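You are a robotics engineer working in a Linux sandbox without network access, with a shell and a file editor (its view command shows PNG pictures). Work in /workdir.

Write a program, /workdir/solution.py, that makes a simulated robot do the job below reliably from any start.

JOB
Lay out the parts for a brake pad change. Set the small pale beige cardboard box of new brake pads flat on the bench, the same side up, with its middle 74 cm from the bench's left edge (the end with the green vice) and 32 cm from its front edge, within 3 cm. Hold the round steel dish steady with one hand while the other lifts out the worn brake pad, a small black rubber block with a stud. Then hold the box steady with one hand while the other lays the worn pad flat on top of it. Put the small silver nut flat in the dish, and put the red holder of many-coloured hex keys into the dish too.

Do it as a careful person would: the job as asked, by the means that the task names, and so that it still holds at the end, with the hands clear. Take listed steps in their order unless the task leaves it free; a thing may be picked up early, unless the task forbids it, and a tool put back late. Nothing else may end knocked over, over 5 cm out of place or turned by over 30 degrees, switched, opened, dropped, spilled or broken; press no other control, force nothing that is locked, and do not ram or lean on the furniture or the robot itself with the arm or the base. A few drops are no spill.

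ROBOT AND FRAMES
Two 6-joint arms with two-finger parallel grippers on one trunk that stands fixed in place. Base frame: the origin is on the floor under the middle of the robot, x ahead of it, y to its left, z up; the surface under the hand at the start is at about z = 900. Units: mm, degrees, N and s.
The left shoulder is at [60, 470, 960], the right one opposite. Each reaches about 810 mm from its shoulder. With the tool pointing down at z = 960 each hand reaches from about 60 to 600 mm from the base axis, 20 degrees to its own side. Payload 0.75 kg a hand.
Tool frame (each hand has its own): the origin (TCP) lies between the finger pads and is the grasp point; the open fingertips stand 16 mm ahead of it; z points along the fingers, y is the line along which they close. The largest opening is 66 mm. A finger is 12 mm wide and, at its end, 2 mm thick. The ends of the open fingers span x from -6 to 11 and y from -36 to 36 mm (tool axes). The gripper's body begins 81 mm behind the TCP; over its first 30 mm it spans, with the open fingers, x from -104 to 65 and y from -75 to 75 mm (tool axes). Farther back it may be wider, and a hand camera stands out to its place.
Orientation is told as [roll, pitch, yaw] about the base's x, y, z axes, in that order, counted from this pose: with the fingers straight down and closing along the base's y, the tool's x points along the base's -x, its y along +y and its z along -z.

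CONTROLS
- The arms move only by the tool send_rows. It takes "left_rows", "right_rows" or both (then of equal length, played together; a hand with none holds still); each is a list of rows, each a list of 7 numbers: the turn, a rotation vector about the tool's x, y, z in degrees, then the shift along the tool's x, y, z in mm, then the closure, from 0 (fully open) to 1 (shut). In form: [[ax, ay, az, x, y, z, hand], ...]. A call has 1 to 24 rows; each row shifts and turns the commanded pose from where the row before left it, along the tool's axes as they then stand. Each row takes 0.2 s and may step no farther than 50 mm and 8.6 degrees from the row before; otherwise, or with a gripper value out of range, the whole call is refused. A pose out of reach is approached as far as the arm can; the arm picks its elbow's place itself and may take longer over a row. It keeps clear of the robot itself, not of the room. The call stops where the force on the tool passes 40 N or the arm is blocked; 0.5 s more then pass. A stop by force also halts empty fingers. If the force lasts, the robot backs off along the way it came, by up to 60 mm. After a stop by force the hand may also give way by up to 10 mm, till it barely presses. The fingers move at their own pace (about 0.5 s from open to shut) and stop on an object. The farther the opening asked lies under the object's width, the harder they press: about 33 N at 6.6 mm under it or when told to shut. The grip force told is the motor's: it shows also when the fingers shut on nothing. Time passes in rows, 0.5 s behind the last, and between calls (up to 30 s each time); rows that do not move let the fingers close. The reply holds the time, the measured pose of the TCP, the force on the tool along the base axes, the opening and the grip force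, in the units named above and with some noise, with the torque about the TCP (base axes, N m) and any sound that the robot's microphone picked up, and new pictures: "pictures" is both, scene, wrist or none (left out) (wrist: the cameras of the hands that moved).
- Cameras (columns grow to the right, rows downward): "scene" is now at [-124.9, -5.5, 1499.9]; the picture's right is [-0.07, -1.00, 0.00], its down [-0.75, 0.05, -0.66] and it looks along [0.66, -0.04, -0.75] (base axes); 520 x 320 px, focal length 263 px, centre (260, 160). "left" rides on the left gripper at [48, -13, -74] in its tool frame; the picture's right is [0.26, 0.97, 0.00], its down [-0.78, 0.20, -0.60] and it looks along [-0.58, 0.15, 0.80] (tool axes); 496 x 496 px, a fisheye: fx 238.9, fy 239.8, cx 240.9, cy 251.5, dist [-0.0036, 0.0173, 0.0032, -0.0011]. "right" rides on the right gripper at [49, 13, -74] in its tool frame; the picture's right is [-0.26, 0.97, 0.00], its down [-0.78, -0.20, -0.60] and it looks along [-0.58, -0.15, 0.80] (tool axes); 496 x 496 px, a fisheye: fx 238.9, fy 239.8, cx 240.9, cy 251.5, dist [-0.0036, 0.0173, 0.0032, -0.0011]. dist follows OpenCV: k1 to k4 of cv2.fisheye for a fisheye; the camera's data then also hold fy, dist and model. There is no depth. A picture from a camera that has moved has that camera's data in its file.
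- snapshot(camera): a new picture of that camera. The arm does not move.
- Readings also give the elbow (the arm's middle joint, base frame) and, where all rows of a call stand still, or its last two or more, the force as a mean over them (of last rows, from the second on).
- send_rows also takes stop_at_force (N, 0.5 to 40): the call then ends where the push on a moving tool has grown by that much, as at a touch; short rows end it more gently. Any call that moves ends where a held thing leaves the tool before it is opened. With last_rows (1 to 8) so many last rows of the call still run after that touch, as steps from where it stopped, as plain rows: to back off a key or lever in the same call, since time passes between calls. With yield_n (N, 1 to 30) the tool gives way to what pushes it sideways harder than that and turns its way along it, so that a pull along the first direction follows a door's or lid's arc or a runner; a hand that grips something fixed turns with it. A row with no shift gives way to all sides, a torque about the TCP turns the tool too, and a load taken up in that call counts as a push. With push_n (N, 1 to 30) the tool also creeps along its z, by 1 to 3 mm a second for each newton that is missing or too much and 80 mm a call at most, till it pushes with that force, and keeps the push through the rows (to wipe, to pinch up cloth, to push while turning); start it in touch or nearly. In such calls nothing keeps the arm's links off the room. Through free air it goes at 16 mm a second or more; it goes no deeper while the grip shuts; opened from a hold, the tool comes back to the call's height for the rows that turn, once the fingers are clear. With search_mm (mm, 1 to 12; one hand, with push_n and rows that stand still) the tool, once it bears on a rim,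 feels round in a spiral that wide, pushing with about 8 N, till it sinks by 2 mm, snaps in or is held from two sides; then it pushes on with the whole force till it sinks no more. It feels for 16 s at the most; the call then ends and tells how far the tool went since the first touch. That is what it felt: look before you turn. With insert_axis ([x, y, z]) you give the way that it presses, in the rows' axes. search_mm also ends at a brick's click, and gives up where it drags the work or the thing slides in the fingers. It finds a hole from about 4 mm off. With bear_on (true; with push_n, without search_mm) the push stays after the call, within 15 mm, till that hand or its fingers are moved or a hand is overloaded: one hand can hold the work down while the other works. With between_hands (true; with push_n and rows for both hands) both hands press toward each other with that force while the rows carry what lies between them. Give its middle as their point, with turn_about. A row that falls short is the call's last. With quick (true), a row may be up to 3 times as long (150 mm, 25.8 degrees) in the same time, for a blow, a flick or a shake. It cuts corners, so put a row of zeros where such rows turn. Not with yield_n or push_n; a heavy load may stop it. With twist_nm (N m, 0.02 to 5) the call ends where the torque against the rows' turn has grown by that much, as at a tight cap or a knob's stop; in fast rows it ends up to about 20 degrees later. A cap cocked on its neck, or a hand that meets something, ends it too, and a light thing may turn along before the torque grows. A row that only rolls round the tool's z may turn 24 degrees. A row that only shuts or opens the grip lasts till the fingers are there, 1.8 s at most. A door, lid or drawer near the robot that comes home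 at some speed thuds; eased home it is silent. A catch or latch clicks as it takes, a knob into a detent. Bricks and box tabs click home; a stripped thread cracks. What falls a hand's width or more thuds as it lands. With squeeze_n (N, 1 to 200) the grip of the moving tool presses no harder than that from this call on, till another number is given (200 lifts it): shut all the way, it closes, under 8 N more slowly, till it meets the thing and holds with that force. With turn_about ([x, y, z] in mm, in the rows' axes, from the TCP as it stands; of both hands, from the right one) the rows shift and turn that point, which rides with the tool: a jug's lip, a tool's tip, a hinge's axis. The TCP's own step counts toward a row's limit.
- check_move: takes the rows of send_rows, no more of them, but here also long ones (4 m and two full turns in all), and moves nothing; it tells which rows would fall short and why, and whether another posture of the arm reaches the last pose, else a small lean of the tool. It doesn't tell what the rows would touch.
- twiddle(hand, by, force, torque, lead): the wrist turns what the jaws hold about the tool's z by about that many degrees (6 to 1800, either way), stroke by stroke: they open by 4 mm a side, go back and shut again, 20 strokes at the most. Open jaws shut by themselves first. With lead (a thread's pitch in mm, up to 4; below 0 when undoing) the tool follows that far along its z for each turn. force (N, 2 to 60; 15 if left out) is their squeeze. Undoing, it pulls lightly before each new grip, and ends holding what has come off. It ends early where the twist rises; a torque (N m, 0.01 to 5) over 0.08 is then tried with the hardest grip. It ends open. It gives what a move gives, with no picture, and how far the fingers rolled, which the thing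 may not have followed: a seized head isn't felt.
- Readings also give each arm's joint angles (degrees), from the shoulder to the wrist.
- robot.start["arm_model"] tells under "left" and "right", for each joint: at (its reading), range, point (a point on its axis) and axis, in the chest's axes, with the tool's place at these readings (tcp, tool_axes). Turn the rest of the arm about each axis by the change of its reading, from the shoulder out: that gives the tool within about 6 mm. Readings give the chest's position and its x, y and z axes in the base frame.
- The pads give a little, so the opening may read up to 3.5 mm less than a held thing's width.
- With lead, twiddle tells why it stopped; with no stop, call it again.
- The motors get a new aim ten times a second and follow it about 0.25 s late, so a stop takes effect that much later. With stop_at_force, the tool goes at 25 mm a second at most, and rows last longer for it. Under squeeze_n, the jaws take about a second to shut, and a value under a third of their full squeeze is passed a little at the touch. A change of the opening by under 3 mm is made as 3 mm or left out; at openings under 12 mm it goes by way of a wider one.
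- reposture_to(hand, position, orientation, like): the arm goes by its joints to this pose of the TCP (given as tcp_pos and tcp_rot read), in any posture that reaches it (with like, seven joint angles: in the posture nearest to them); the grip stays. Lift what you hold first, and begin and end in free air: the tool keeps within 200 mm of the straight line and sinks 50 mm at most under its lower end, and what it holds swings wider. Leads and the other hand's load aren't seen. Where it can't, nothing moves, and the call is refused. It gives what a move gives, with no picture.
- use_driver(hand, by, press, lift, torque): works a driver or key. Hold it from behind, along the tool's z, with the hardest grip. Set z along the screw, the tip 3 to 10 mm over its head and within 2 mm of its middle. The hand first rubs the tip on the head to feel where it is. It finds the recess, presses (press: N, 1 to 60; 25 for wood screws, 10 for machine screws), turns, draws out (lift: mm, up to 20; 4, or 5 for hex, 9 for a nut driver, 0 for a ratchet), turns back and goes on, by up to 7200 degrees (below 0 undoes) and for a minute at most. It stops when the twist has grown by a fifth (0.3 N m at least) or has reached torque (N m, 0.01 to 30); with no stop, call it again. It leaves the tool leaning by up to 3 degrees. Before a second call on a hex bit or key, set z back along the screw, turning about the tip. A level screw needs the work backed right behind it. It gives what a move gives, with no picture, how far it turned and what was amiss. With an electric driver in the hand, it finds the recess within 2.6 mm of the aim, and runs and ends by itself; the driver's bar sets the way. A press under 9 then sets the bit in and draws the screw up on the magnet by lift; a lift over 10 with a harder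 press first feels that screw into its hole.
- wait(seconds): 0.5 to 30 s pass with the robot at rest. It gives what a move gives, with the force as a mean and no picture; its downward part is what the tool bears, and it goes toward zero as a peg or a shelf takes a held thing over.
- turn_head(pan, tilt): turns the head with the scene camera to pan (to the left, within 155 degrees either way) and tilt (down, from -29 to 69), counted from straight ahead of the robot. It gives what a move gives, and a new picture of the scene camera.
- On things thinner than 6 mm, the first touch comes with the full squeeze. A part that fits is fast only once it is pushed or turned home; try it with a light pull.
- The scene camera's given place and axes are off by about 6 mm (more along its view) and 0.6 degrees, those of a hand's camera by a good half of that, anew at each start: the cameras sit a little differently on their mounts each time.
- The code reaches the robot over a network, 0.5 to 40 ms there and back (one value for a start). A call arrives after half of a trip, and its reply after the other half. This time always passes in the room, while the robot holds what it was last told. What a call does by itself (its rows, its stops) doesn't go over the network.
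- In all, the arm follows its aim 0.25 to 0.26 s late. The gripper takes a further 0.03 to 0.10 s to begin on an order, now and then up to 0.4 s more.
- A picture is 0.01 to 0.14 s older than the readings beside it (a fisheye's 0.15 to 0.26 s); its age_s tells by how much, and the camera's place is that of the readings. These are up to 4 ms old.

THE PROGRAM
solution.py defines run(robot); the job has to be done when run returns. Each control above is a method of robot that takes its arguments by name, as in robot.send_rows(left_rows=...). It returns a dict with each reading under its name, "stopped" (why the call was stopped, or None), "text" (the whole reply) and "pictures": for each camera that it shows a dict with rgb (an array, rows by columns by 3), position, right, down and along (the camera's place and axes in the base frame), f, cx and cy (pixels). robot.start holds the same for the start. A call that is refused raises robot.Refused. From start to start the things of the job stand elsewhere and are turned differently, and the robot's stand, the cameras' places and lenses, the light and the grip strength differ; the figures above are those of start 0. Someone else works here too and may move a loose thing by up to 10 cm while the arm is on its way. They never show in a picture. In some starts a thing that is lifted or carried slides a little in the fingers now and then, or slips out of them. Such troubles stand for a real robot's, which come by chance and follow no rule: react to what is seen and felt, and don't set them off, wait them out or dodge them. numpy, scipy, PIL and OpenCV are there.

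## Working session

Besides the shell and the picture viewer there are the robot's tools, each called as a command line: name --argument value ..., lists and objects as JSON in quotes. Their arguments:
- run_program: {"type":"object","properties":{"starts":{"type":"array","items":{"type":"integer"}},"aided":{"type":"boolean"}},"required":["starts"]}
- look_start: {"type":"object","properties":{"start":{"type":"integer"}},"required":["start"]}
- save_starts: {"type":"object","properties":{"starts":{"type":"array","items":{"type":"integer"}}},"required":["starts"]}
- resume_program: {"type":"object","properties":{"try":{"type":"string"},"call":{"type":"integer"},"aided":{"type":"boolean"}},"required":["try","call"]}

Start 0 reads:
t: 0.0
left_tcp_pos: [310.4, 171.4, 1158.1]
left_tcp_rot: [0.4, 0.3, 0.0]
left_contact_force: [0.6, -0.1, -1.4]
left_ft_torque: [0.0, 0.01, 0.03]
left_width: 66.0
left_grip_force: 0.1
left_joint angles: [50.0, 10.7, 0.0, 57.0, 0.0, 112.9, 49.9]
left_elbow: [132.8, 383.0, 1244.0]
right_tcp_pos: [264.2, -120.6, 1127.8]
right_tcp_rot: [-0.6, 0.3, 0.0]
right_contact_force: [-0.2, 0.2, 0.4]
right_ft_torque: [-0.06, 0.02, -0.01]
right_width: 66.0
right_grip_force: 0.1
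right_joint angles: [59.7, 11.9, 0.0, 61.4, 0.0, 107.4, 59.6]
right_elbow: [120.1, -366.0, 1241.2]
chest position: [0.1, -0.0, 959.9]
chest axes: [[1.0, -0.0002, 0.0], [0.0002, 1.0, 0.0], [0.0, 0.0, 1.0]]
head pan, tilt: [-3.8, 48.4]
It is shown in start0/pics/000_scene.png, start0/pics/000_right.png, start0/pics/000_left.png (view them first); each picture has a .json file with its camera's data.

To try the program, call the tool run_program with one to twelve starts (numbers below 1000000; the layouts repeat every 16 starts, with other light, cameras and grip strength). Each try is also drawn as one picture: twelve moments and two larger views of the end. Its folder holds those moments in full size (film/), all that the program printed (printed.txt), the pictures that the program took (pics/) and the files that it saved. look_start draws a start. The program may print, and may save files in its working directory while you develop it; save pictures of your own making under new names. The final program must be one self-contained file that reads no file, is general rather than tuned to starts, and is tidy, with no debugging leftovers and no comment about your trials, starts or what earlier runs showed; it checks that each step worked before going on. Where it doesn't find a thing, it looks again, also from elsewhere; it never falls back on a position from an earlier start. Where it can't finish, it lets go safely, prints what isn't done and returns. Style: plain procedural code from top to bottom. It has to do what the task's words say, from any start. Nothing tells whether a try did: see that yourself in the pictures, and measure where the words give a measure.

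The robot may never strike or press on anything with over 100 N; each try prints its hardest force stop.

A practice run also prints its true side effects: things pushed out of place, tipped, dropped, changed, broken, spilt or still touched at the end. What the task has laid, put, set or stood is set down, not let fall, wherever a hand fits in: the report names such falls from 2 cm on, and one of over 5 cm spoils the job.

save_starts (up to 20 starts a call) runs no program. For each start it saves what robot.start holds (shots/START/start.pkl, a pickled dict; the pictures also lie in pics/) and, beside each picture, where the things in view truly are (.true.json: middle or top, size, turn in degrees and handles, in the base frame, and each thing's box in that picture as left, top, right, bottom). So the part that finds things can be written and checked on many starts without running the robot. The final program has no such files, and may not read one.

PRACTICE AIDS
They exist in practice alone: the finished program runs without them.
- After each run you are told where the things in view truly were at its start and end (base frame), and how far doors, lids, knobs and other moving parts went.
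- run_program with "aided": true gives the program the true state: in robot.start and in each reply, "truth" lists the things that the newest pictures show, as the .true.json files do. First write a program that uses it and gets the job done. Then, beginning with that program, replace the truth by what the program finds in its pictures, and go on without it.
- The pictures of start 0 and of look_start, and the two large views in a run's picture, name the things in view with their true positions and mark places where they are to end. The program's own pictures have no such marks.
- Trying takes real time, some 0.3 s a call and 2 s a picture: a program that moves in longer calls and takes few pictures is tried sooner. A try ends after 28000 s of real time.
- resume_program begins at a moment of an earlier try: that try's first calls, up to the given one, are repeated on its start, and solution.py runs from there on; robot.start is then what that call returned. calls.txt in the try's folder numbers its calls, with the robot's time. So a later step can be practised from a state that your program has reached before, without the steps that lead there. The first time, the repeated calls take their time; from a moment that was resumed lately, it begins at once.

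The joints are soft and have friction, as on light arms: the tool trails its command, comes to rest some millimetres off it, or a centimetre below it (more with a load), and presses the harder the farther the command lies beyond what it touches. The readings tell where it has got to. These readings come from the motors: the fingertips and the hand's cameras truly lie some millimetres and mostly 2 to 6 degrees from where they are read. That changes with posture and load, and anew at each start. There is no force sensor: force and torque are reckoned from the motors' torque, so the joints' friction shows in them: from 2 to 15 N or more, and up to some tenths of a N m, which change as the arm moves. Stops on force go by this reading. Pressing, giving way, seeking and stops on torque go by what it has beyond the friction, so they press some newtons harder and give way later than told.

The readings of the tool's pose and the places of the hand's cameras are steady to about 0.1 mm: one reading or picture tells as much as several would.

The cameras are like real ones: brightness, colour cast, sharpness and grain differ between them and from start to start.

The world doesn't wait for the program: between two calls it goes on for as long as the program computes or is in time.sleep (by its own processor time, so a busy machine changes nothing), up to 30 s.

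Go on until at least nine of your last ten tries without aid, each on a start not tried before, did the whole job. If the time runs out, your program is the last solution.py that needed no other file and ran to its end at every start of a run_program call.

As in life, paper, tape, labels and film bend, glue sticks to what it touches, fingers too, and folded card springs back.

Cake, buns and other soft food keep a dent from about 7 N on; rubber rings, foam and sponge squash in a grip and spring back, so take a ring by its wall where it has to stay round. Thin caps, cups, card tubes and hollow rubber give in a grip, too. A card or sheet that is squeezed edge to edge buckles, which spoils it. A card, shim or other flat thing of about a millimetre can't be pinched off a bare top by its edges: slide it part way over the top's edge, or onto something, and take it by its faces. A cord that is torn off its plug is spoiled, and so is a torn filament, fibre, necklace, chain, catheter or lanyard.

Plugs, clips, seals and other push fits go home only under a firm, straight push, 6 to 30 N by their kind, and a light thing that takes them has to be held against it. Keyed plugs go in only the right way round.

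```bash
cd /workdir; ls -laR . | head -50; cat start0/pics/*.json; nproc; free -g; python3 -c "import numpy, scipy, cv2, PIL, sys; print(sys.version, numpy.__version__, scipy.__version__, cv2.__version__, PIL.__version__)"; pip list 2>/dev/null
```

```text
.:
total 16
drwxr-xr-x  4 agent agent 4096 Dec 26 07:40 .
drwxr-xr-x 22 root  root  4096 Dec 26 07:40 ..
drwxr-xr-x  2 agent agent 4096 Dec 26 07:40 pics
drwxr-xr-x  3 agent agent 4096 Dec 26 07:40 start0

./pics:
total 8
drwxr-xr-x 2 agent agent 4096 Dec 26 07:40 .
drwxr-xr-x 4 agent agent 4096 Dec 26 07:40 ..

./start0:
total 12
drwxr-xr-x 3 agent agent 4096 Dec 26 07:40 .
drwxr-xr-x 4 agent agent 4096 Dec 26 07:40 ..
drwxr-xr-x 2 agent agent 4096 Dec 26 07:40 pics

./start0/pics:
total 1024
drwxr-xr-x 2 agent agent   4096 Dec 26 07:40 .
drwxr-xr-x 3 agent agent   4096 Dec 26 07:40 ..
-rw-r--r-- 1 agent agent    273 Jan  1  1970 000_left.json
-rw-r--r-- 1 agent agent 374845 Jan  1  1970 000_left.png
-rw-r--r-- 1 agent agent    274 Jan  1  1970 000_right.json
-rw-r--r-- 1 agent agent 341906 Jan  1  1970 000_right.png
-rw-r--r-- 1 agent agent    197 Jan  1  1970 000_scene.json
-rw-r--r-- 1 agent agent 304733 Jan  1  1970 000_scene.png
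{"position": [262.0, 157.7, 1232.4], "right": [-0.2542, 0.9671, 0.0073], "down": [0.7795, 0.2003, 0.5936], "along": [0.5727, 0.1565, -0.8048], "f": 238.9, "cx": 240.9, "cy": 251.5, "fy": 239.8, "dist": [-0.0036, 0.0173, 0.0032, -0.0011], "model": "fisheye", "age_s": 0.189}{"position": [217.0, -106.5, 1201.6], "right": [0.2568, 0.9664, -0.013], "down": [0.7784, -0.1988, 0.5954], "along": [0.5729, -0.163, -0.8033], "f": 238.9, "cx": 240.9, "cy": 251.5, "fy": 239.8, "dist": [-0.0036, 0.0173, 0.0032, -0.0011], "model": "fisheye", "age_s": 0.199}{"position": [-124.9, -5.5, 1499.9], "right": [-0.0673, -0.9977, 0.0], "down": [-0.7461, 0.0503, -0.6639], "along": [0.6624, -0.0447, -0.7478], "f": 262.7, "cx": 260.0, "cy": 160.0, "age_s": 0.046}2
               total        used        free      shared  buff/cache   available
Mem:               3           0           3           0           0           3
Swap:              0           0           0
3.13.15 (main, Aug  5 2026, 12:25:43) [GCC 15.3.0] 2.3.5 1.16.1 4.12.0 12.3.0
```

View /workdir/start0/pics/000_scene.png

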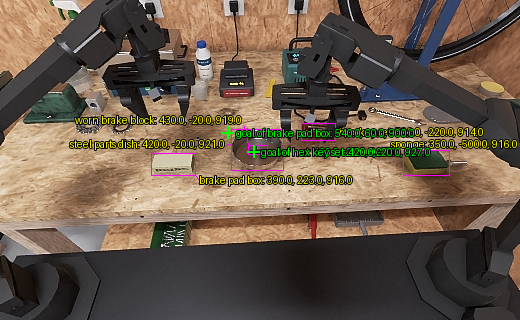

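View /workdir/start0/pics/000_right.png

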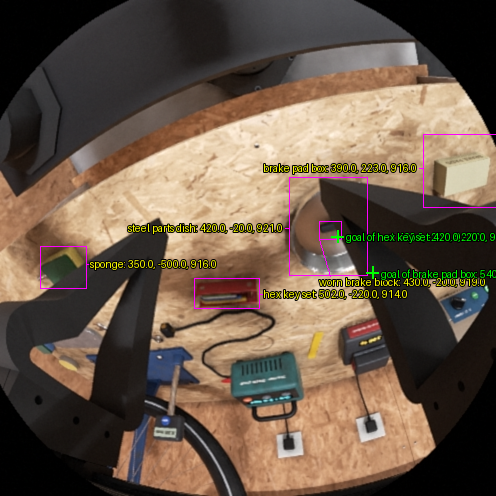

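View /workdir/start0/pics/000_left.png

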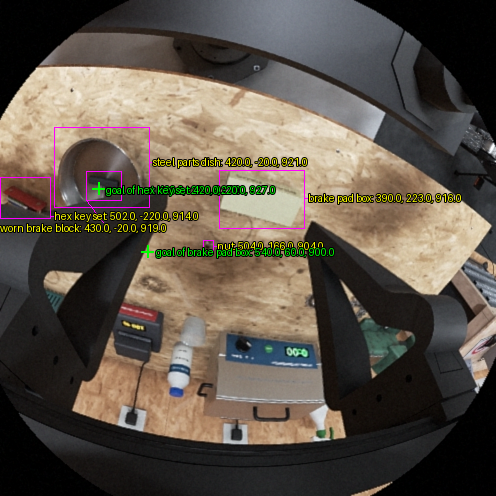

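save_starts --starts '[0,1,2,3,4,5,6,7,8,9,10,11,12,13,14,15]'

```text
shots/0: start.pkl, pics/000_scene.true.json, pics/000_right.true.json, pics/000_left.true.json
shots/1: start.pkl, pics/000_scene.true.json, pics/000_right.true.json, pics/000_left.true.json
shots/2: start.pkl, pics/000_scene.true.json, pics/000_right.true.json, pics/000_left.true.json
shots/3: start.pkl, pics/000_scene.true.json, pics/000_right.true.json, pics/000_left.true.json
shots/4: start.pkl, pics/000_scene.true.json, pics/000_right.true.json, pics/000_left.true.json
shots/5: start.pkl, pics/000_scene.true.json, pics/000_right.true.json, pics/000_left.true.json
shots/6: start.pkl, pics/000_scene.true.json, pics/000_right.true.json, pics/000_left.true.json
shots/7: start.pkl, pics/000_scene.true.json, pics/000_right.true.json, pics/000_left.true.json
shots/8: start.pkl, pics/000_scene.true.json, pics/000_right.true.json, pics/000_left.true.json
shots/9: start.pkl, pics/000_scene.true.json, pics/000_right.true.json, pics/000_left.true.json
shots/10: start.pkl, pics/000_scene.true.json, pics/000_right.true.json, pics/000_left.true.json
shots/11: start.pkl, pics/000_scene.true.json, pics/000_right.true.json, pics/000_left.true.json
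shots/12: start.pkl, pics/000_scene.true.json, pics/000_right.true.json, pics/000_left.true.json
shots/13: start.pkl, pics/000_scene.true.json, pics/000_right.true.json, pics/000_left.true.json
shots/14: start.pkl, pics/000_scene.true.json, pics/000_right.true.json, pics/000_left.true.json
shots/15: start.pkl, pics/000_scene.true.json, pics/000_right.true.json, pics/000_left.true.json
```

```bash
cd /workdir; ls -R shots/0; cat shots/0/pics/*.true.json; python3 -c "
import pickle,numpy as np
s=pickle.load(open('shots/0/start.pkl','rb'))
for k,v in s.items():
    if k=='pictures':
        for c,p in v.items(): print(c,{a:(b if a!='rgb' else b.shape) for a,b in p.items()})
    else: print(k,repr(v))
"
```

```text
shots/0:
pics
start.pkl

shots/0/pics:
000_left.json
000_left.png
000_left.true.json
000_right.json
000_right.png
000_right.true.json
000_scene.json
000_scene.png
000_scene.true.json
{"time_s": 0.0, "things": [{"name": "brake pad box", "centre": [390.0, 223.0, 916.0], "size": [110.0, 50.0, 32.0], "yaw": -90.0, "tilt": 0, "foot_top_z": [900.0, 932.0], "box": [219, 170, 304, 228]}, {"name": "service bench top", "top": [680.0, -100.0, 900.0], "size": [1720.0, 350.0], "yaw": -90.0}, {"name": "steel parts dish", "centre": [420.0, -20.0, 921.0], "size": [150.0, 146.0, 42.0], "yaw": -90.0, "tilt": 0, "foot_top_z": [900.0, 942.0], "box": [54, 127, 149, 207]}, {"name": "worn brake block", "centre": [430.0, -20.0, 919.0], "size": [55.0, 32.0, 10.0], "yaw": -90.0, "tilt": 0, "foot_top_z": [914.0, 924.0], "box": [86, 171, 121, 200]}, {"name": "nut", "centre": [504.0, 166.0, 904.0], "size": [19.0, 16.0, 8.0], "yaw": 13.0, "tilt": 0, "foot_top_z": [900.0, 908.0], "box": [203, 240, 213, 252]}, {"name": "hex key set", "centre": [502.0, -220.0, 914.0], "size": [105.0, 36.0, 28.0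], "yaw": 77.0, "tilt": 0, "foot_top_z": [900.0, 928.0], "box": [0, 177, 50, 218]}, {"name": "sponge", "centre": [350.0, -500.0, 916.0], "corners": [[380.0, -545.0, 903.0], [380.0, -455.0, 903.0], [320.0, -455.0, 903.0], [320.0, -545.0, 929.0]], "top_z": 932.0}]}{"time_s": 0.0, "things": [{"name": "brake pad box", "centre": [390.0, 223.0, 916.0], "size": [110.0, 50.0, 32.0], "yaw": -90.0, "tilt": 0, "foot_top_z": [900.0, 932.0], "box": [423, 134, 498, 207]}, {"name": "service bench top", "top": [680.0, -100.0, 900.0], "size": [1720.0, 350.0], "yaw": -90.0}, {"name": "steel parts dish", "centre": [420.0, -20.0, 921.0], "size": [150.0, 146.0, 42.0], "yaw": -90.0, "tilt": 0, "foot_top_z": [900.0, 942.0], "box": [289, 177, 367, 275]}, {"name": "worn brake block", "centre": [430.0, -20.0, 919.0], "size": [55.0, 32.0, 10.0], "yaw": -90.0, "tilt": 0, "foot_top_z": [914.0, 924.0], "box": [319, 221, 341, 239]}, {"name": "nut", "centre": [504.0, 166.0, 904.0], "size": [19.0, 16.0, 8.0], "yaw": 13.0, "tilt": 0, "foot_top_z": [900.0, 908.0]}, {"name": "hex key set", "centre": [502.0, -220.0, 914.0], "size": [105.0, 36.0, 28.0], "yaw": 77.0, "tilt": 0, "foot_top_z": [900.0, 928.0], "box": [194, 278, 259, 308]}, {"name": "sponge", "centre": [350.0, -500.0, 916.0], "corners": [[380.0, -545.0, 903.0], [380.0, -455.0, 903.0], [320.0, -455.0, 903.0], [320.0, -545.0, 929.0]], "top_z": 932.0, "box": [40, 246, 86, 288]}]}{"time_s": 0.0, "things": [{"name": "brake pad box", "centre": [390.0, 223.0, 916.0], "size": [110.0, 50.0, 32.0], "yaw": -90.0, "tilt": 0, "foot_top_z": [900.0, 932.0], "box": [151, 153, 195, 175]}, {"name": "service bench top", "top": [680.0, -100.0, 900.0], "size": [1720.0, 350.0], "yaw": -90.0}, {"name": "steel parts dish", "centre": [420.0, -20.0, 921.0], "size": [150.0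, 146.0, 42.0], "yaw": -90.0, "tilt": 0, "foot_top_z": [900.0, 942.0], "box": [231, 129, 283, 170]}, {"name": "worn brake block", "centre": [430.0, -20.0, 919.0], "size": [55.0, 32.0, 10.0], "yaw": -90.0, "tilt": 0, "foot_top_z": [914.0, 924.0], "box": [248, 145, 267, 154]}, {"name": "nut", "centre": [504.0, 166.0, 904.0], "size": [19.0, 16.0, 8.0], "yaw": 13.0, "tilt": 0, "foot_top_z": [900.0, 908.0]}, {"name": "hex key set", "centre": [502.0, -220.0, 914.0], "size": [105.0, 36.0, 28.0], "yaw": 77.0, "tilt": 0, "foot_top_z": [900.0, 928.0], "box": [301, 123, 335, 140]}, {"name": "sponge", "centre": [350.0, -500.0, 916.0], "corners": [[380.0, -545.0, 903.0], [380.0, -455.0, 903.0], [320.0, -455.0, 903.0], [320.0, -545.0, 929.0]], "top_z": 932.0, "box": [403, 150, 449, 175]}]}stopped None
text 't: 0.0\nleft_tcp_pos: [310.4, 171.4, 1158.1]\nleft_tcp_rot: [0.4, 0.3, 0.0]\nleft_contact_force: [0.6, -0.1, -1.4]\nleft_ft_torque: [0.0, 0.01, 0.03]\nleft_width: 66.0\nleft_grip_force: 0.1\nleft_joint angles: [50.0, 10.7, 0.0, 57.0, 0.0, 112.9, 49.9]\nleft_elbow: [132.8, 383.0, 1244.0]\nright_tcp_pos: [264.2, -120.6, 1127.8]\nright_tcp_rot: [-0.6, 0.3, 0.0]\nright_contact_force: [-0.2, 0.2, 0.4]\nright_ft_torque: [-0.06, 0.02, -0.01]\nright_width: 66.0\nright_grip_force: 0.1\nright_joint angles: [59.7, 11.9, 0.0, 61.4, 0.0, 107.4, 59.6]\nright_elbow: [120.1, -366.0, 1241.2]\nchest position: [0.1, -0.0, 959.9]\nchest axes: [[1.0, -0.0002, 0.0], [0.0002, 1.0, 0.0], [0.0, 0.0, 1.0]]\nhead pan, tilt: [-3.8, 48.4]'
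t 0.0
left_tcp_pos [310.4, 171.4, 1158.1]
left_tcp_rot [0.4, 0.3, 0.0]
left_contact_force [0.6, -0.1, -1.4]
left_ft_torque [0.0, 0.01, 0.03]
left_width 66.0
left_grip_force 0.1
left_joint angles [50.0, 10.7, 0.0, 57.0, 0.0, 112.9, 49.9]
left_elbow [132.8, 383.0, 1244.0]
right_tcp_pos [264.2, -120.6, 1127.8]
right_tcp_rot [-0.6, 0.3, 0.0]
right_contact_force [-0.2, 0.2, 0.4]
right_ft_torque [-0.06, 0.02, -0.01]
right_width 66.0
right_grip_force 0.1
right_joint angles [59.7, 11.9, 0.0, 61.4, 0.0, 107.4, 59.6]
right_elbow [120.1, -366.0, 1241.2]
chest position [0.1, -0.0, 959.9]
chest axes [[1.0, -0.0002, 0.0], [0.0002, 1.0, 0.0], [0.0, 0.0, 1.0]]
head pan, tilt [-3.8, 48.4]
scene {'position': array([-124.9,   -5.5, 1499.9]), 'right': array([-0.0673, -0.9977,  0.    ]), 'down': array([-0.7461,  0.0503, -0.6639]), 'along': array([ 0.6624, -0.0447, -0.7478]), 'f': 262.7, 'cx': 260.0, 'cy': 160.0, 'age_s': 0.046, 'rgb': (320, 520, 3)}
right {'position': array([ 217. , -106.5, 1201.6]), 'right': array([ 0.2568,  0.9664, -0.013 ]), 'down': array([ 0.7784, -0.1988,  0.5954]), 'along': array([ 0.5729, -0.163 , -0.8033]), 'f': 238.9, 'cx': 240.9, 'cy': 251.5, 'fy': 239.8, 'dist': array([-0.0036,  0.0173,  0.0032, -0.0011]), 'model': 'fisheye', 'age_s': 0.199, 'rgb': (496, 496, 3)}
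left {'position': array([ 262. ,  157.7, 1232.4]), 'right': array([-0.2542,  0.9671,  0.0073]), 'down': array([0.7795, 0.2003, 0.5936]), 'along': array([ 0.5727,  0.1565, -0.8048]), 'f': 238.9, 'cx': 240.9, 'cy': 251.5, 'fy': 239.8, 'dist': array([-0.0036,  0.0173,  0.0032, -0.0011]), 'model': 'fisheye', 'age_s': 0.189, 'rgb': (496, 496, 3)}
arm_model {'left': {'at': [50.0, 10.66, 0.0, 57.01, 0.05, 112.89, 49.94], 'range': [[-175.0, 175.0], [-104.0, 70.0], [0.0, 0.0], [2.0, 178.0], [-175.0, 175.0], [-105.0, 126.0], [-175.0, 175.0]], 'point': [[60.0, 470.0, -48.1], [60.0, 470.0, 0.0], [60.0, 470.0, 0.0], [133.3, 382.7, 283.8], [252.2, 241.0, 359.8], [311.7, 170.1, 397.8], [311.0, 170.8, 293.1]], 'axis': [[0.0, 0.0, -1.0], [0.766, 0.6429, 0.0], [0.0, 0.0, 0.0], [0.766, 0.6429, 0.0], [-0.5946, 0.7085, -0.38], [0.7662, 0.6426, -0.0008], [0.0068, -0.0069, 1.0]], 'slides': [False, False, False, False, False, False, False], 'tcp': [310.4, 171.5, 198.1], 'tool_axes': [[-1.0, 0.0004, 0.006], [0.0005, 1.0, 0.0069], [-0.006, 0.0069, -1.0]]}, 'right': {'at': [59.71, 11.88, 0.0, 61.38, -0.02, 107.44, 59.61], 'range': [[-175.0, 175.0], [-104.0, 70.0], [0.0, 0.0], [2.0, 178.0], [-175.0, 175.0], [-105.0, 126.0], [-175.0, 175.0]], 'point': [[60.0, -470.0, -48.0], [60.0, -470.0, 0.0], [60.0, -470.0, 0.0], [120.5, -366.3, 281.3], [217.1, -200.9, 338.9], [265.4, -118.2, 367.7], [264.8, -119.4, 262.9]], 'axis': [[0.0, 0.0, 1.0], [-0.8635, 0.5043, 0.0], [0.0, 0.0, 0.0], [-0.8635, 0.5043, 0.0], [0.483, 0.8269, 0.2879], [-0.8634, 0.5044, -0.0004], [-0.0059, -0.0109, -0.9999]], 'slides': [False, False, False, False, False, False, False], 'tcp': [264.3, -120.4, 167.9], 'tool_axes': [[-1.0, -0.0008, 0.0052], [-0.0009, 0.9999, -0.0109], [-0.0051, -0.0109, -0.9999]]}}
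```

```bash
cd /workdir; python3 -c "
import pickle,numpy as np,json
from PIL import Image
for s in range(16):
    d={}
    for c in ['scene','left','right']:
        for t in json.load(open(f'shots/{s}/pics/000_{c}.true.json'))['things']:
            d[t['name']]=t
    st=pickle.load(open(f'shots/{s}/start.pkl','rb'))
    print('---',s,st['left_tcp_pos'],st['right_tcp_pos'],st['head pan, tilt'], st['pictures']['scene']['f'],st['pictures']['scene']['position'], st['chest position'])
    for n,t in d.items():
        print('   ',n,{k:v for k,v in t.items() if k not in('name','box','corners')})
ims=[Image.fromarray(pickle.load(open(f'shots/{s}/start.pkl','rb'))['pictures']['scene']['rgb']) for s in range(16)]
for k in range(2):
    W=Image.new('RGB',(520*3,320*3))
    for i,im in enumerate(ims[k*8:k*8+8]): W.paste(im,((i%3)*520,(i//3)*320))
    W.save(f'/tmp/m{k}.png')
"
```

```text
--- 0 [310.4, 171.4, 1158.1] [264.2, -120.6, 1127.8] [-3.8, 48.4] 262.7 [-124.9   -5.5 1499.9] [0.1, -0.0, 959.9]
    brake pad box {'centre': [390.0, 223.0, 916.0], 'size': [110.0, 50.0, 32.0], 'yaw': -90.0, 'tilt': 0, 'foot_top_z': [900.0, 932.0]}
    service bench top {'top': [680.0, -100.0, 900.0], 'size': [1720.0, 350.0], 'yaw': -90.0}
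    steel parts dish {'centre': [420.0, -20.0, 921.0], 'size': [150.0, 146.0, 42.0], 'yaw': -90.0, 'tilt': 0, 'foot_top_z': [900.0, 942.0]}
    worn brake block {'centre': [430.0, -20.0, 919.0], 'size': [55.0, 32.0, 10.0], 'yaw': -90.0, 'tilt': 0, 'foot_top_z': [914.0, 924.0]}
    nut {'centre': [504.0, 166.0, 904.0], 'size': [19.0, 16.0, 8.0], 'yaw': 13.0, 'tilt': 0, 'foot_top_z': [900.0, 908.0]}
    hex key set {'centre': [502.0, -220.0, 914.0], 'size': [105.0, 36.0, 28.0], 'yaw': 77.0, 'tilt': 0, 'foot_top_z': [900.0, 928.0]}
    sponge {'centre': [350.0, -500.0, 916.0], 'top_z': 932.0}
--- 1 [312.0, 167.2, 1128.7] [267.6, -112.5, 1152.4] [2.5, 51.3] 239.9 [-127.6    3.5 1495.9] [-0.1, -0.1, 960.0]
    brake pad box {'centre': [407.0, 255.0, 916.0], 'size': [110.0, 50.0, 32.0], 'yaw': -90.0, 'tilt': 0, 'foot_top_z': [900.0, 932.0]}
    service bench top {'top': [680.0, -100.0, 900.0], 'size': [1720.0, 350.0], 'yaw': -90.0}
    steel parts dish {'centre': [420.0, -20.0, 921.0], 'size': [150.0, 146.0, 42.0], 'yaw': -90.0, 'tilt': 0, 'foot_top_z': [900.0, 942.0]}
    worn brake block {'centre': [430.0, -20.0, 919.0], 'size': [55.0, 32.0, 10.0], 'yaw': -90.0, 'tilt': 0, 'foot_top_z': [914.0, 924.0]}
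    nut {'centre': [279.0, 145.0, 904.0], 'size': [19.0, 16.0, 8.0], 'yaw': 128.0, 'tilt': 0, 'foot_top_z': [900.0, 908.0]}
    hex key set {'centre': [496.0, -186.0, 914.0], 'size': [105.0, 36.0, 28.0], 'yaw': 106.0, 'tilt': 0, 'foot_top_z': [900.0, 928.0]}
    small sprocket {'centre': [580.0, 430.0, 901.0], 'size': [68.0, 68.0, 3.0], 'yaw': -90.0, 'tilt': 0, 'foot_top_z': [900.0, 903.0]}
--- 2 [271.4, 102.3, 1128.0] [277.7, -85.3, 1128.1] [5.6, 52.2] 229.6 [-128.8    7.6 1494.5] [0.0, -0.0, 959.9]
    brake pad box {'centre': [416.0, 183.0, 916.0], 'size': [110.0, 50.0, 32.0], 'yaw': -90.0, 'tilt': 0, 'foot_top_z': [900.0, 932.0]}
    service bench top {'top': [680.0, -100.0, 900.0], 'size': [1720.0, 350.0], 'yaw': -90.0}
    steel parts dish {'centre': [420.0, -20.0, 921.0], 'size': [150.0, 146.0, 42.0], 'yaw': -90.0, 'tilt': 0, 'foot_top_z': [900.0, 942.0]}
    worn brake block {'centre': [430.0, -20.0, 919.0], 'size': [55.0, 32.0, 10.0], 'yaw': -90.0, 'tilt': 0, 'foot_top_z': [914.0, 924.0]}
    nut {'centre': [318.0, 112.0, 904.0], 'size': [19.0, 16.0, 8.0], 'yaw': -26.0, 'tilt': 0, 'foot_top_z': [900.0, 908.0]}
    hex key set {'centre': [502.0, -174.0, 914.0], 'size': [105.0, 36.0, 28.0], 'yaw': 36.0, 'tilt': 0, 'foot_top_z': [900.0, 928.0]}
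--- 3 [259.7, 129.9, 1155.2] [272.7, -98.0, 1127.8] [14.7, 47.2] 225.7 [-126.3   21.2 1501.6] [0.1, -0.0, 960.0]
    brake pad box {'centre': [433.0, 306.0, 916.0], 'size': [110.0, 50.0, 32.0], 'yaw': -90.0, 'tilt': 0, 'foot_top_z': [900.0, 932.0]}
    service bench top {'top': [680.0, -100.0, 900.0], 'size': [1720.0, 350.0], 'yaw': -90.0}
    steel parts dish {'centre': [420.0, -20.0, 921.0], 'size': [150.0, 146.0, 42.0], 'yaw': -90.0, 'tilt': 0, 'foot_top_z': [900.0, 942.0]}
    worn brake block {'centre': [430.0, -20.0, 919.0], 'size': [55.0, 32.0, 10.0], 'yaw': -90.0, 'tilt': 0, 'foot_top_z': [914.0, 924.0]}
    nut {'centre': [294.0, 96.0, 904.0], 'size': [19.0, 16.0, 8.0], 'yaw': 53.0, 'tilt': 0, 'foot_top_z': [900.0, 908.0]}
    hex key set {'centre': [510.0, -130.0, 914.0], 'size': [105.0, 36.0, 28.0], 'yaw': 0.0, 'tilt': 0, 'foot_top_z': [900.0, 928.0]}
--- 4 [301.3, 187.0, 1129.4] [266.2, -116.0, 1128.1] [-10.1, 41.6] 235.2 [-120.2  -15.5 1510. ] [0.0, -0.1, 959.8]
    brake pad box {'centre': [486.0, 219.0, 916.0], 'size': [110.0, 50.0, 32.0], 'yaw': -90.0, 'tilt': 0, 'foot_top_z': [900.0, 932.0]}
    service bench top {'top': [680.0, -100.0, 900.0], 'size': [1720.0, 350.0], 'yaw': -90.0}
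    steel parts dish {'centre': [420.0, -20.0, 921.0], 'size': [150.0, 146.0, 42.0], 'yaw': -90.0, 'tilt': 0, 'foot_top_z': [900.0, 942.0]}
    worn brake block {'centre': [430.0, -20.0, 919.0], 'size': [55.0, 32.0, 10.0], 'yaw': -90.0, 'tilt': 0, 'foot_top_z': [914.0, 924.0]}
    nut {'centre': [312.0, 210.0, 904.0], 'size': [19.0, 16.0, 8.0], 'yaw': 53.0, 'tilt': 0, 'foot_top_z': [900.0, 908.0]}
    hex key set {'centre': [510.0, -174.0, 914.0], 'size': [105.0, 36.0, 28.0], 'yaw': -65.0, 'tilt': 0, 'foot_top_z': [900.0, 928.0]}
    small sprocket {'centre': [580.0, 430.0, 901.0], 'size': [68.0, 68.0, 3.0], 'yaw': -90.0, 'tilt': 0, 'foot_top_z': [900.0, 903.0]}
    sponge {'centre': [350.0, -500.0, 916.0], 'top_z': 932.0}
--- 5 [264.8, 120.0, 1128.0] [267.7, -111.6, 1128.2] [-14.2, 38.2] 198.4 [-119.   -22.3 1515.4] [-0.1, 0.0, 959.8]
    brake pad box {'centre': [470.0, 136.0, 916.0], 'size': [110.0, 50.0, 32.0], 'yaw': -90.0, 'tilt': 0, 'foot_top_z': [900.0, 932.0]}
    service bench top {'top': [680.0, -100.0, 900.0], 'size': [1720.0, 350.0], 'yaw': -90.0}
    steel parts dish {'centre': [420.0, -20.0, 921.0], 'size': [150.0, 146.0, 42.0], 'yaw': -90.0, 'tilt': 0, 'foot_top_z': [900.0, 942.0]}
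    worn brake block {'centre': [430.0, -20.0, 919.0], 'size': [55.0, 32.0, 10.0], 'yaw': -90.0, 'tilt': 0, 'foot_top_z': [914.0, 924.0]}
    nut {'centre': [274.0, 102.0, 904.0], 'size': [19.0, 16.0, 8.0], 'yaw': 11.0, 'tilt': 0, 'foot_top_z': [900.0, 908.0]}
    hex key set {'centre': [496.0, -220.0, 914.0], 'size': [105.0, 36.0, 28.0], 'yaw': -78.0, 'tilt': 0, 'foot_top_z': [900.0, 928.0]}
--- 6 [271.4, 103.9, 1128.2] [258.5, -130.9, 1128.4] [17.2, 43.7] 216.6 [-124.3   25.6 1506.9] [-0.0, 0.0, 959.9]
    brake pad box {'centre': [414.0, 165.0, 916.0], 'size': [110.0, 50.0, 32.0], 'yaw': -90.0, 'tilt': 0, 'foot_top_z': [900.0, 932.0]}
    service bench top {'top': [680.0, -100.0, 900.0], 'size': [1720.0, 350.0], 'yaw': -90.0}
    steel parts dish {'centre': [420.0, -20.0, 921.0], 'size': [150.0, 146.0, 42.0], 'yaw': -90.0, 'tilt': 0, 'foot_top_z': [900.0, 942.0]}
    worn brake block {'centre': [430.0, -20.0, 919.0], 'size': [55.0, 32.0, 10.0], 'yaw': -90.0, 'tilt': 0, 'foot_top_z': [914.0, 924.0]}
    nut {'centre': [311.0, 150.0, 904.0], 'size': [19.0, 16.0, 8.0], 'yaw': 141.0, 'tilt': 0, 'foot_top_z': [900.0, 908.0]}
    hex key set {'centre': [495.0, -208.0, 914.0], 'size': [105.0, 36.0, 28.0], 'yaw': -16.0, 'tilt': 0, 'foot_top_z': [900.0, 928.0]}
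    sponge {'centre': [350.0, -500.0, 916.0], 'top_z': 932.0}
--- 7 [270.3, 105.8, 1127.8] [272.2, -99.8, 1127.8] [-17.5, 51.4] 222.3 [-131.3  -23.9 1495.7] [-0.1, 0.1, 960.2]
    brake pad box {'centre': [418.0, 176.0, 916.0], 'size': [110.0, 50.0, 32.0], 'yaw': -90.0, 'tilt': 0, 'foot_top_z': [900.0, 932.0]}
    service bench top {'top': [680.0, -100.0, 900.0], 'size': [1720.0, 350.0], 'yaw': -90.0}
    steel parts dish {'centre': [420.0, -20.0, 921.0], 'size': [150.0, 146.0, 42.0], 'yaw': -90.0, 'tilt': 0, 'foot_top_z': [900.0, 942.0]}
    worn brake block {'centre': [430.0, -20.0, 919.0], 'size': [55.0, 32.0, 10.0], 'yaw': -90.0, 'tilt': 0, 'foot_top_z': [914.0, 924.0]}
    nut {'centre': [368.0, 80.0, 904.0], 'size': [19.0, 16.0, 8.0], 'yaw': 116.0, 'tilt': 0, 'foot_top_z': [900.0, 908.0]}
    hex key set {'centre': [511.0, -218.0, 914.0], 'size': [105.0, 36.0, 28.0], 'yaw': 58.0, 'tilt': 0, 'foot_top_z': [900.0, 928.0]}
--- 8 [282.9, 64.7, 1127.2] [309.5, -173.0, 1128.9] [16.6, 37.1] 213.0 [-119.2   26.1 1517.1] [0.2, -0.2, 960.0]
    brake pad box {'centre': [482.0, 218.0, 916.0], 'size': [110.0, 50.0, 32.0], 'yaw': -90.0, 'tilt': 0, 'foot_top_z': [900.0, 932.0]}
    service bench top {'top': [680.0, -200.0, 900.0], 'size': [1720.0, 350.0], 'yaw': -90.0}
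    steel parts dish {'centre': [420.0, -120.0, 921.0], 'size': [150.0, 146.0, 42.0], 'yaw': -90.0, 'tilt': 0, 'foot_top_z': [900.0, 942.0]}
    worn brake block {'centre': [430.0, -120.0, 919.0], 'size': [55.0, 32.0, 10.0], 'yaw': -90.0, 'tilt': 0, 'foot_top_z': [914.0, 924.0]}
    nut {'centre': [382.0, 19.0, 904.0], 'size': [19.0, 16.0, 8.0], 'yaw': 32.0, 'tilt': 0, 'foot_top_z': [900.0, 908.0]}
    hex key set {'centre': [543.0, -199.0, 914.0], 'size': [105.0, 36.0, 28.0], 'yaw': -99.0, 'tilt': 0, 'foot_top_z': [900.0, 928.0]}
--- 9 [274.5, 95.9, 1128.9] [257.4, -133.7, 1150.1] [-15.1, 50.6] 227.8 [-129.6  -20.9 1496.9] [-0.1, -0.1, 960.2]
    brake pad box {'centre': [411.0, 129.0, 916.0], 'size': [110.0, 50.0, 32.0], 'yaw': -90.0, 'tilt': 0, 'foot_top_z': [900.0, 932.0]}
    service bench top {'top': [680.0, -100.0, 900.0], 'size': [1720.0, 350.0], 'yaw': -90.0}
    steel parts dish {'centre': [420.0, -20.0, 921.0], 'size': [150.0, 146.0, 42.0], 'yaw': -90.0, 'tilt': 0, 'foot_top_z': [900.0, 942.0]}
    worn brake block {'centre': [430.0, -20.0, 919.0], 'size': [55.0, 32.0, 10.0], 'yaw': -90.0, 'tilt': 0, 'foot_top_z': [914.0, 924.0]}
    nut {'centre': [337.0, 190.0, 904.0], 'size': [19.0, 16.0, 8.0], 'yaw': -145.0, 'tilt': 0, 'foot_top_z': [900.0, 908.0]}
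    hex key set {'centre': [501.0, -251.0, 914.0], 'size': [105.0, 36.0, 28.0], 'yaw': 131.0, 'tilt': 0, 'foot_top_z': [900.0, 928.0]}
    sponge {'centre': [350.0, -500.0, 916.0], 'top_z': 932.0}
--- 10 [306.3, 177.6, 1128.9] [267.3, -112.6, 1128.3] [-0.7, 38.5] 255.7 [-1.1640e+02 -1.1000e+00  1.5149e+03] [0.1, -0.2, 960.0]
    brake pad box {'centre': [400.0, 173.0, 916.0], 'size': [110.0, 50.0, 32.0], 'yaw': -90.0, 'tilt': 0, 'foot_top_z': [900.0, 932.0]}
    service bench top {'top': [680.0, -100.0, 900.0], 'size': [1720.0, 350.0], 'yaw': -90.0}
    steel parts dish {'centre': [420.0, -20.0, 921.0], 'size': [150.0, 146.0, 42.0], 'yaw': -90.0, 'tilt': 0, 'foot_top_z': [900.0, 942.0]}
    worn brake block {'centre': [430.0, -20.0, 919.0], 'size': [55.0, 32.0, 10.0], 'yaw': -90.0, 'tilt': 0, 'foot_top_z': [914.0, 924.0]}
    nut {'centre': [458.0, 145.0, 904.0], 'size': [19.0, 16.0, 8.0], 'yaw': -141.0, 'tilt': 0, 'foot_top_z': [900.0, 908.0]}
    hex key set {'centre': [508.0, -210.0, 914.0], 'size': [105.0, 36.0, 28.0], 'yaw': 99.0, 'tilt': 0, 'foot_top_z': [900.0, 928.0]}
    small sprocket {'centre': [580.0, 430.0, 901.0], 'size': [68.0, 68.0, 3.0], 'yaw': -90.0, 'tilt': 0, 'foot_top_z': [900.0, 903.0]}
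--- 11 [243.4, 666.8, 1119.8] [269.1, -108.3, 1152.3] [-12.1, 41.2] 228.1 [-120.4  -18.6 1510.7] [-0.1, -0.1, 960.1]
    brake pad box {'centre': [486.0, 216.0, 916.0], 'size': [110.0, 50.0, 32.0], 'yaw': -90.0, 'tilt': 0, 'foot_top_z': [900.0, 932.0]}
    service bench top {'top': [680.0, -100.0, 900.0], 'size': [1720.0, 350.0], 'yaw': -90.0}
    steel parts dish {'centre': [420.0, -20.0, 921.0], 'size': [150.0, 146.0, 42.0], 'yaw': -90.0, 'tilt': 0, 'foot_top_z': [900.0, 942.0]}
    worn brake block {'centre': [430.0, -20.0, 919.0], 'size': [55.0, 32.0, 10.0], 'yaw': -90.0, 'tilt': 0, 'foot_top_z': [914.0, 924.0]}
    nut {'centre': [340.0, 190.0, 904.0], 'size': [19.0, 16.0, 8.0], 'yaw': 170.0, 'tilt': 0, 'foot_top_z': [900.0, 908.0]}
    hex key set {'centre': [510.0, -130.0, 914.0], 'size': [105.0, 36.0, 28.0], 'yaw': 0.0, 'tilt': 0, 'foot_top_z': [900.0, 928.0]}
    large sprocket {'centre': [600.0, 540.0, 901.0], 'size': [92.0, 92.0, 3.0], 'yaw': -90.0, 'tilt': 0, 'foot_top_z': [900.0, 903.0]}
--- 12 [261.5, 124.7, 1129.0] [274.7, -93.7, 1128.0] [-7.0, 41.6] 195.1 [-119.4  -10.8 1510.1] [-0.0, 0.2, 960.1]
    brake pad box {'centre': [424.0, 170.0, 916.0], 'size': [110.0, 50.0, 32.0], 'yaw': -90.0, 'tilt': 0, 'foot_top_z': [900.0, 932.0]}
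    service bench top {'top': [680.0, -100.0, 900.0], 'size': [1720.0, 350.0], 'yaw': -90.0}
    steel parts dish {'centre': [420.0, -20.0, 921.0], 'size': [150.0, 146.0, 42.0], 'yaw': -90.0, 'tilt': 0, 'foot_top_z': [900.0, 942.0]}
    worn brake block {'centre': [430.0, -20.0, 919.0], 'size': [55.0, 32.0, 10.0], 'yaw': -90.0, 'tilt': 0, 'foot_top_z': [914.0, 924.0]}
    nut {'centre': [487.0, 228.0, 904.0], 'size': [19.0, 16.0, 8.0], 'yaw': 117.0, 'tilt': 0, 'foot_top_z': [900.0, 908.0]}
    hex key set {'centre': [502.0, -175.0, 914.0], 'size': [105.0, 36.0, 28.0], 'yaw': -116.0, 'tilt': 0, 'foot_top_z': [900.0, 928.0]}
--- 13 [262.0, 125.0, 1148.7] [274.0, -96.1, 1128.2] [-6.5, 36.7] 204.7 [-115.8  -10.5 1517.7] [-0.1, 0.0, 960.0]
    brake pad box {'centre': [432.0, 218.0, 916.0], 'size': [110.0, 50.0, 32.0], 'yaw': -90.0, 'tilt': 0, 'foot_top_z': [900.0, 932.0]}
    service bench top {'top': [680.0, -100.0, 900.0], 'size': [1720.0, 350.0], 'yaw': -90.0}
    steel parts dish {'centre': [420.0, -20.0, 921.0], 'size': [150.0, 146.0, 42.0], 'yaw': -90.0, 'tilt': 0, 'foot_top_z': [900.0, 942.0]}
    worn brake block {'centre': [430.0, -20.0, 919.0], 'size': [55.0, 32.0, 10.0], 'yaw': -90.0, 'tilt': 0, 'foot_top_z': [914.0, 924.0]}
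    nut {'centre': [394.0, 80.0, 904.0], 'size': [19.0, 16.0, 8.0], 'yaw': -114.0, 'tilt': 0, 'foot_top_z': [900.0, 908.0]}
    hex key set {'centre': [510.0, -130.0, 914.0], 'size': [105.0, 36.0, 28.0], 'yaw': 0.0, 'tilt': 0, 'foot_top_z': [900.0, 928.0]}
--- 14 [312.6, 167.3, 1128.4] [283.6, -60.4, 1127.8] [-12.7, 35.0] 202.2 [-116.4  -20.4 1520.4] [-0.1, -0.1, 960.1]
    brake pad box {'centre': [480.0, 192.0, 916.0], 'size': [110.0, 50.0, 32.0], 'yaw': -90.0, 'tilt': 0, 'foot_top_z': [900.0, 932.0]}
    service bench top {'top': [680.0, -50.0, 900.0], 'size': [1720.0, 350.0], 'yaw': -90.0}
    steel parts dish {'centre': [420.0, 30.0, 921.0], 'size': [150.0, 146.0, 42.0], 'yaw': -90.0, 'tilt': 0, 'foot_top_z': [900.0, 942.0]}
    worn brake block {'centre': [430.0, 30.0, 919.0], 'size': [55.0, 32.0, 10.0], 'yaw': -90.0, 'tilt': 0, 'foot_top_z': [914.0, 924.0]}
    nut {'centre': [429.0, 144.0, 904.0], 'size': [19.0, 16.0, 8.0], 'yaw': -39.0, 'tilt': 0, 'foot_top_z': [900.0, 908.0]}
    hex key set {'centre': [510.0, -80.0, 914.0], 'size': [105.0, 36.0, 28.0], 'yaw': 0.0, 'tilt': 0, 'foot_top_z': [900.0, 928.0]}
--- 15 [259.7, 129.3, 1128.3] [281.3, -71.2, 1127.8] [12.2, 56.5] 216.3 [-134.9   15.6 1488.9] [-0.1, 0.1, 960.0]
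    brake pad box {'centre': [380.0, 213.0, 916.0], 'size': [110.0, 50.0, 32.0], 'yaw': -90.0, 'tilt': 0, 'foot_top_z': [900.0, 932.0]}
    service bench top {'top': [680.0, -100.0, 900.0], 'size': [1720.0, 350.0], 'yaw': -90.0}
    steel parts dish {'centre': [420.0, -20.0, 921.0], 'size': [150.0, 146.0, 42.0], 'yaw': -90.0, 'tilt': 0, 'foot_top_z': [900.0, 942.0]}
    worn brake block {'centre': [430.0, -20.0, 919.0], 'size': [55.0, 32.0, 10.0], 'yaw': -90.0, 'tilt': 0, 'foot_top_z': [914.0, 924.0]}
    nut {'centre': [512.0, 148.0, 904.0], 'size': [19.0, 16.0, 8.0], 'yaw': 107.0, 'tilt': 0, 'foot_top_z': [900.0, 908.0]}
    hex key set {'centre': [510.0, -130.0, 914.0], 'size': [105.0, 36.0, 28.0], 'yaw': 0.0, 'tilt': 0, 'foot_top_z': [900.0, 928.0]}
```

View /tmp/m0.png

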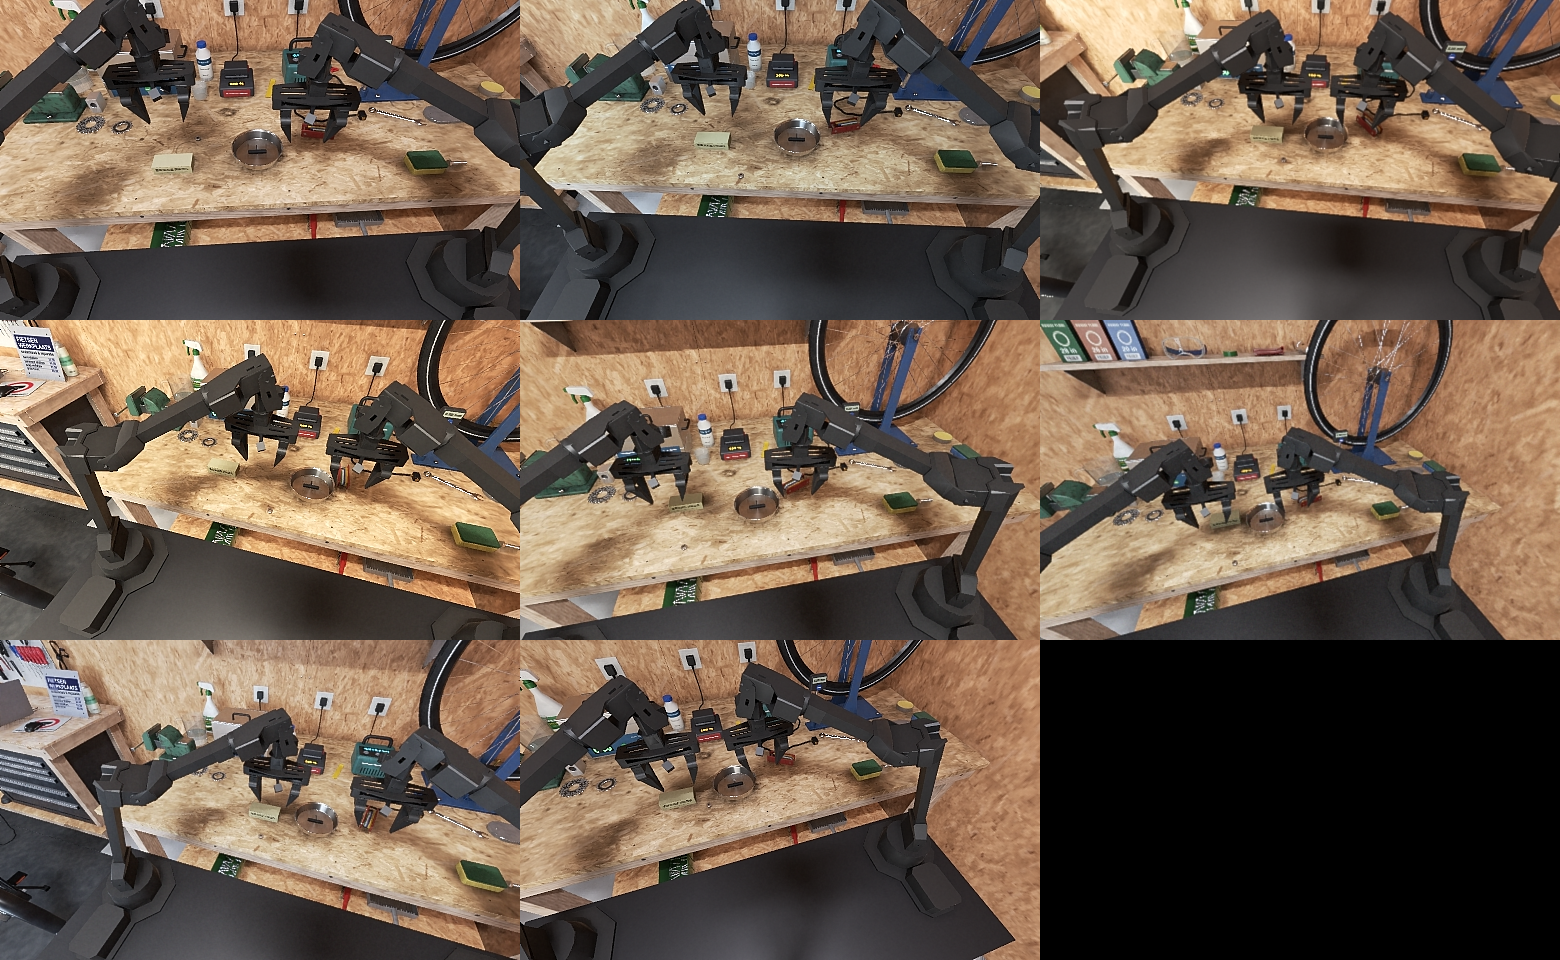

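View /tmp/m1.png

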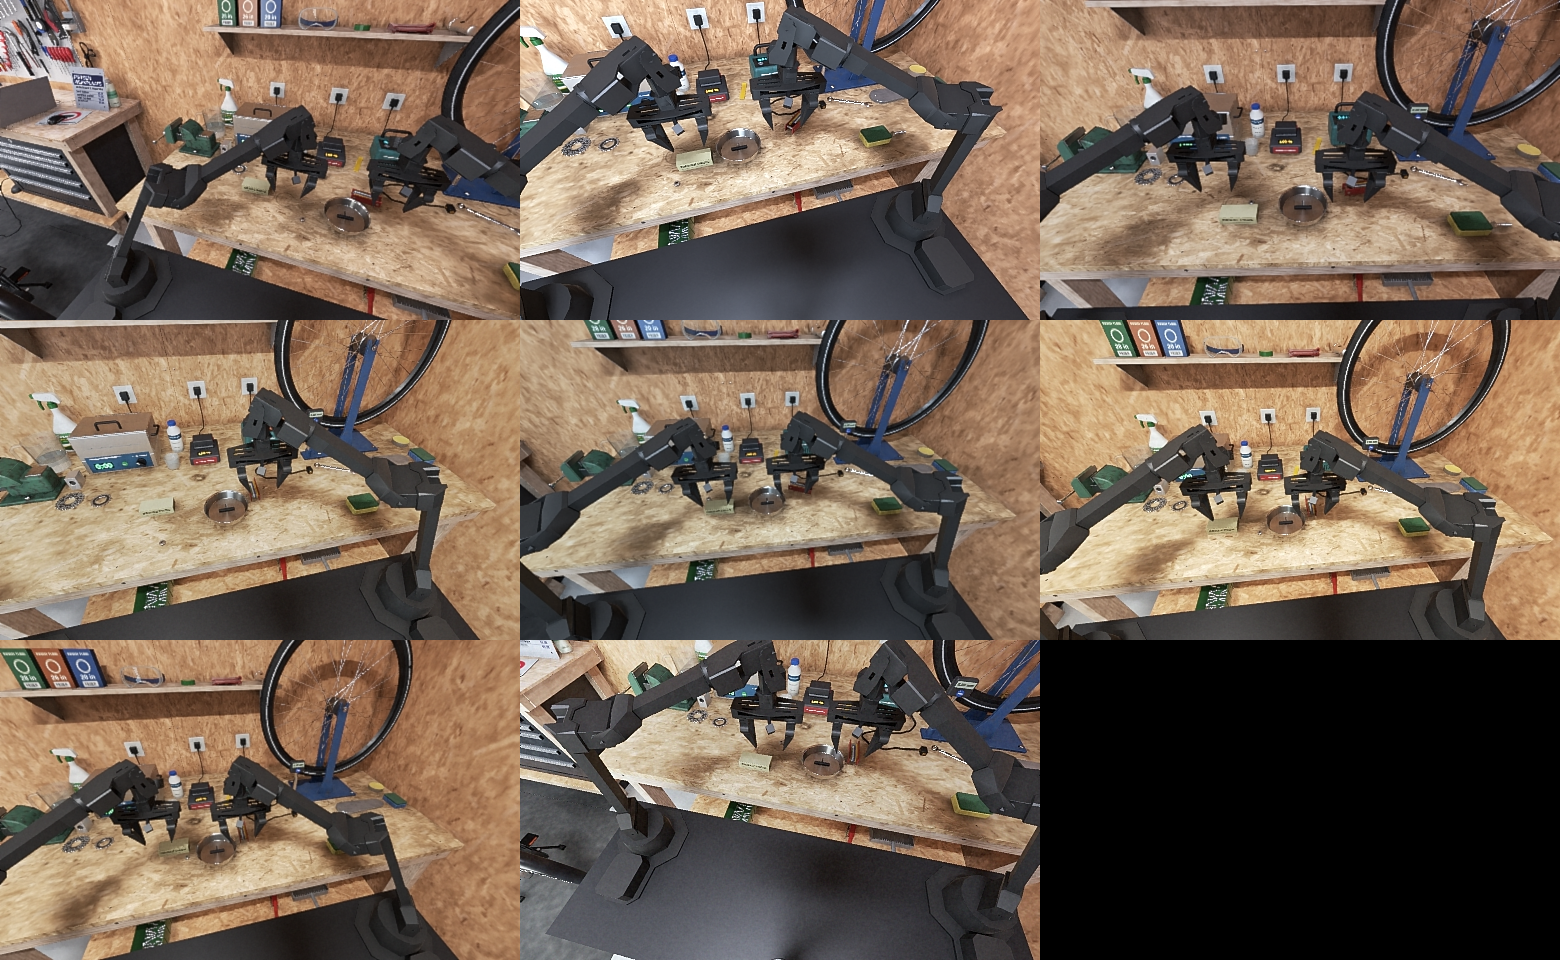

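look_start --start 8

```text
t: 0.0
left_tcp_pos: [282.9, 64.7, 1127.2]
left_tcp_rot: [0.7, 0.4, -0.1]
left_contact_force: [1.7, -2.1, 2.2]
left_ft_torque: [0.12, 0.02, 0.03]
left_width: 66.0
left_grip_force: 0.0
left_joint angles: [61.2, 28.7, 0.0, 35.2, 0.0, 117.0, 61.0]
left_elbow: [155.0, 298.0, 1195.0]
right_tcp_pos: [309.5, -173.0, 1128.9]
right_tcp_rot: [-0.5, 0.3, 0.1]
right_contact_force: [-0.2, -0.6, -0.5]
right_ft_torque: [0.04, -0.03, -0.01]
right_width: 66.0
right_grip_force: 0.1
right_joint angles: [50.0, 8.0, 0.0, 66.5, -0.1, 106.0, 49.9]
right_elbow: [125.0, -393.0, 1248.8]
chest position: [0.2, -0.2, 960.0]
chest axes: [[1.0, 0.0, 0.0], [0.0, 1.0, 0.0], [0.0, 0.0, 1.0]]
head pan, tilt: [16.6, 37.1]
pictures: runs/002_start8/pics/000_scene.png, runs/002_start8/pics/000_right.png, runs/002_start8/pics/000_left.png
```

look_start --start 14

```text
t: 0.0
left_tcp_pos: [312.6, 167.3, 1128.4]
left_tcp_rot: [0.5, 0.4, 0.0]
left_contact_force: [0.2, -0.2, 0.2]
left_ft_torque: [0.04, 0.03, 0.01]
left_width: 66.0
left_grip_force: 0.1
left_joint angles: [50.1, 9.4, 0.0, 64.7, 0.0, 106.5, 50.1]
left_elbow: [129.0, 387.0, 1246.1]
right_tcp_pos: [283.6, -60.4, 1127.8]
right_tcp_rot: [-0.5, 0.4, 0.2]
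right_contact_force: [-0.3, -0.7, -0.2]
right_ft_torque: [0.01, -0.02, 0.02]
right_width: 66.0
right_grip_force: 0.0
right_joint angles: [61.3, 30.4, 0.0, 32.1, 0.1, 118.2, 61.2]
right_elbow: [157.2, -291.9, 1189.2]
chest position: [-0.1, -0.1, 960.1]
chest axes: [[1.0, -0.0002, 0.0], [0.0002, 1.0, 0.0], [0.0, 0.0, 1.0]]
head pan, tilt: [-12.7, 35.0]
pictures: runs/003_start14/pics/000_scene.png, runs/003_start14/pics/000_right.png, runs/003_start14/pics/000_left.png
```

```bash
cd /workdir; python3 -c "
import pickle,numpy as np,json
from PIL import Image
for c in ['left','right']:
    ims=[Image.fromarray(pickle.load(open(f'shots/{s}/start.pkl','rb'))['pictures'][c]['rgb']) for s in range(16)]
    W=Image.new('RGB',(496*4,496*3))
    for i,im in enumerate(ims[:12]): W.paste(im,((i%4)*496,(i//4)*496))
    W.save(f'/tmp/w_{c}.png')
"
```

```text
(no output)
```

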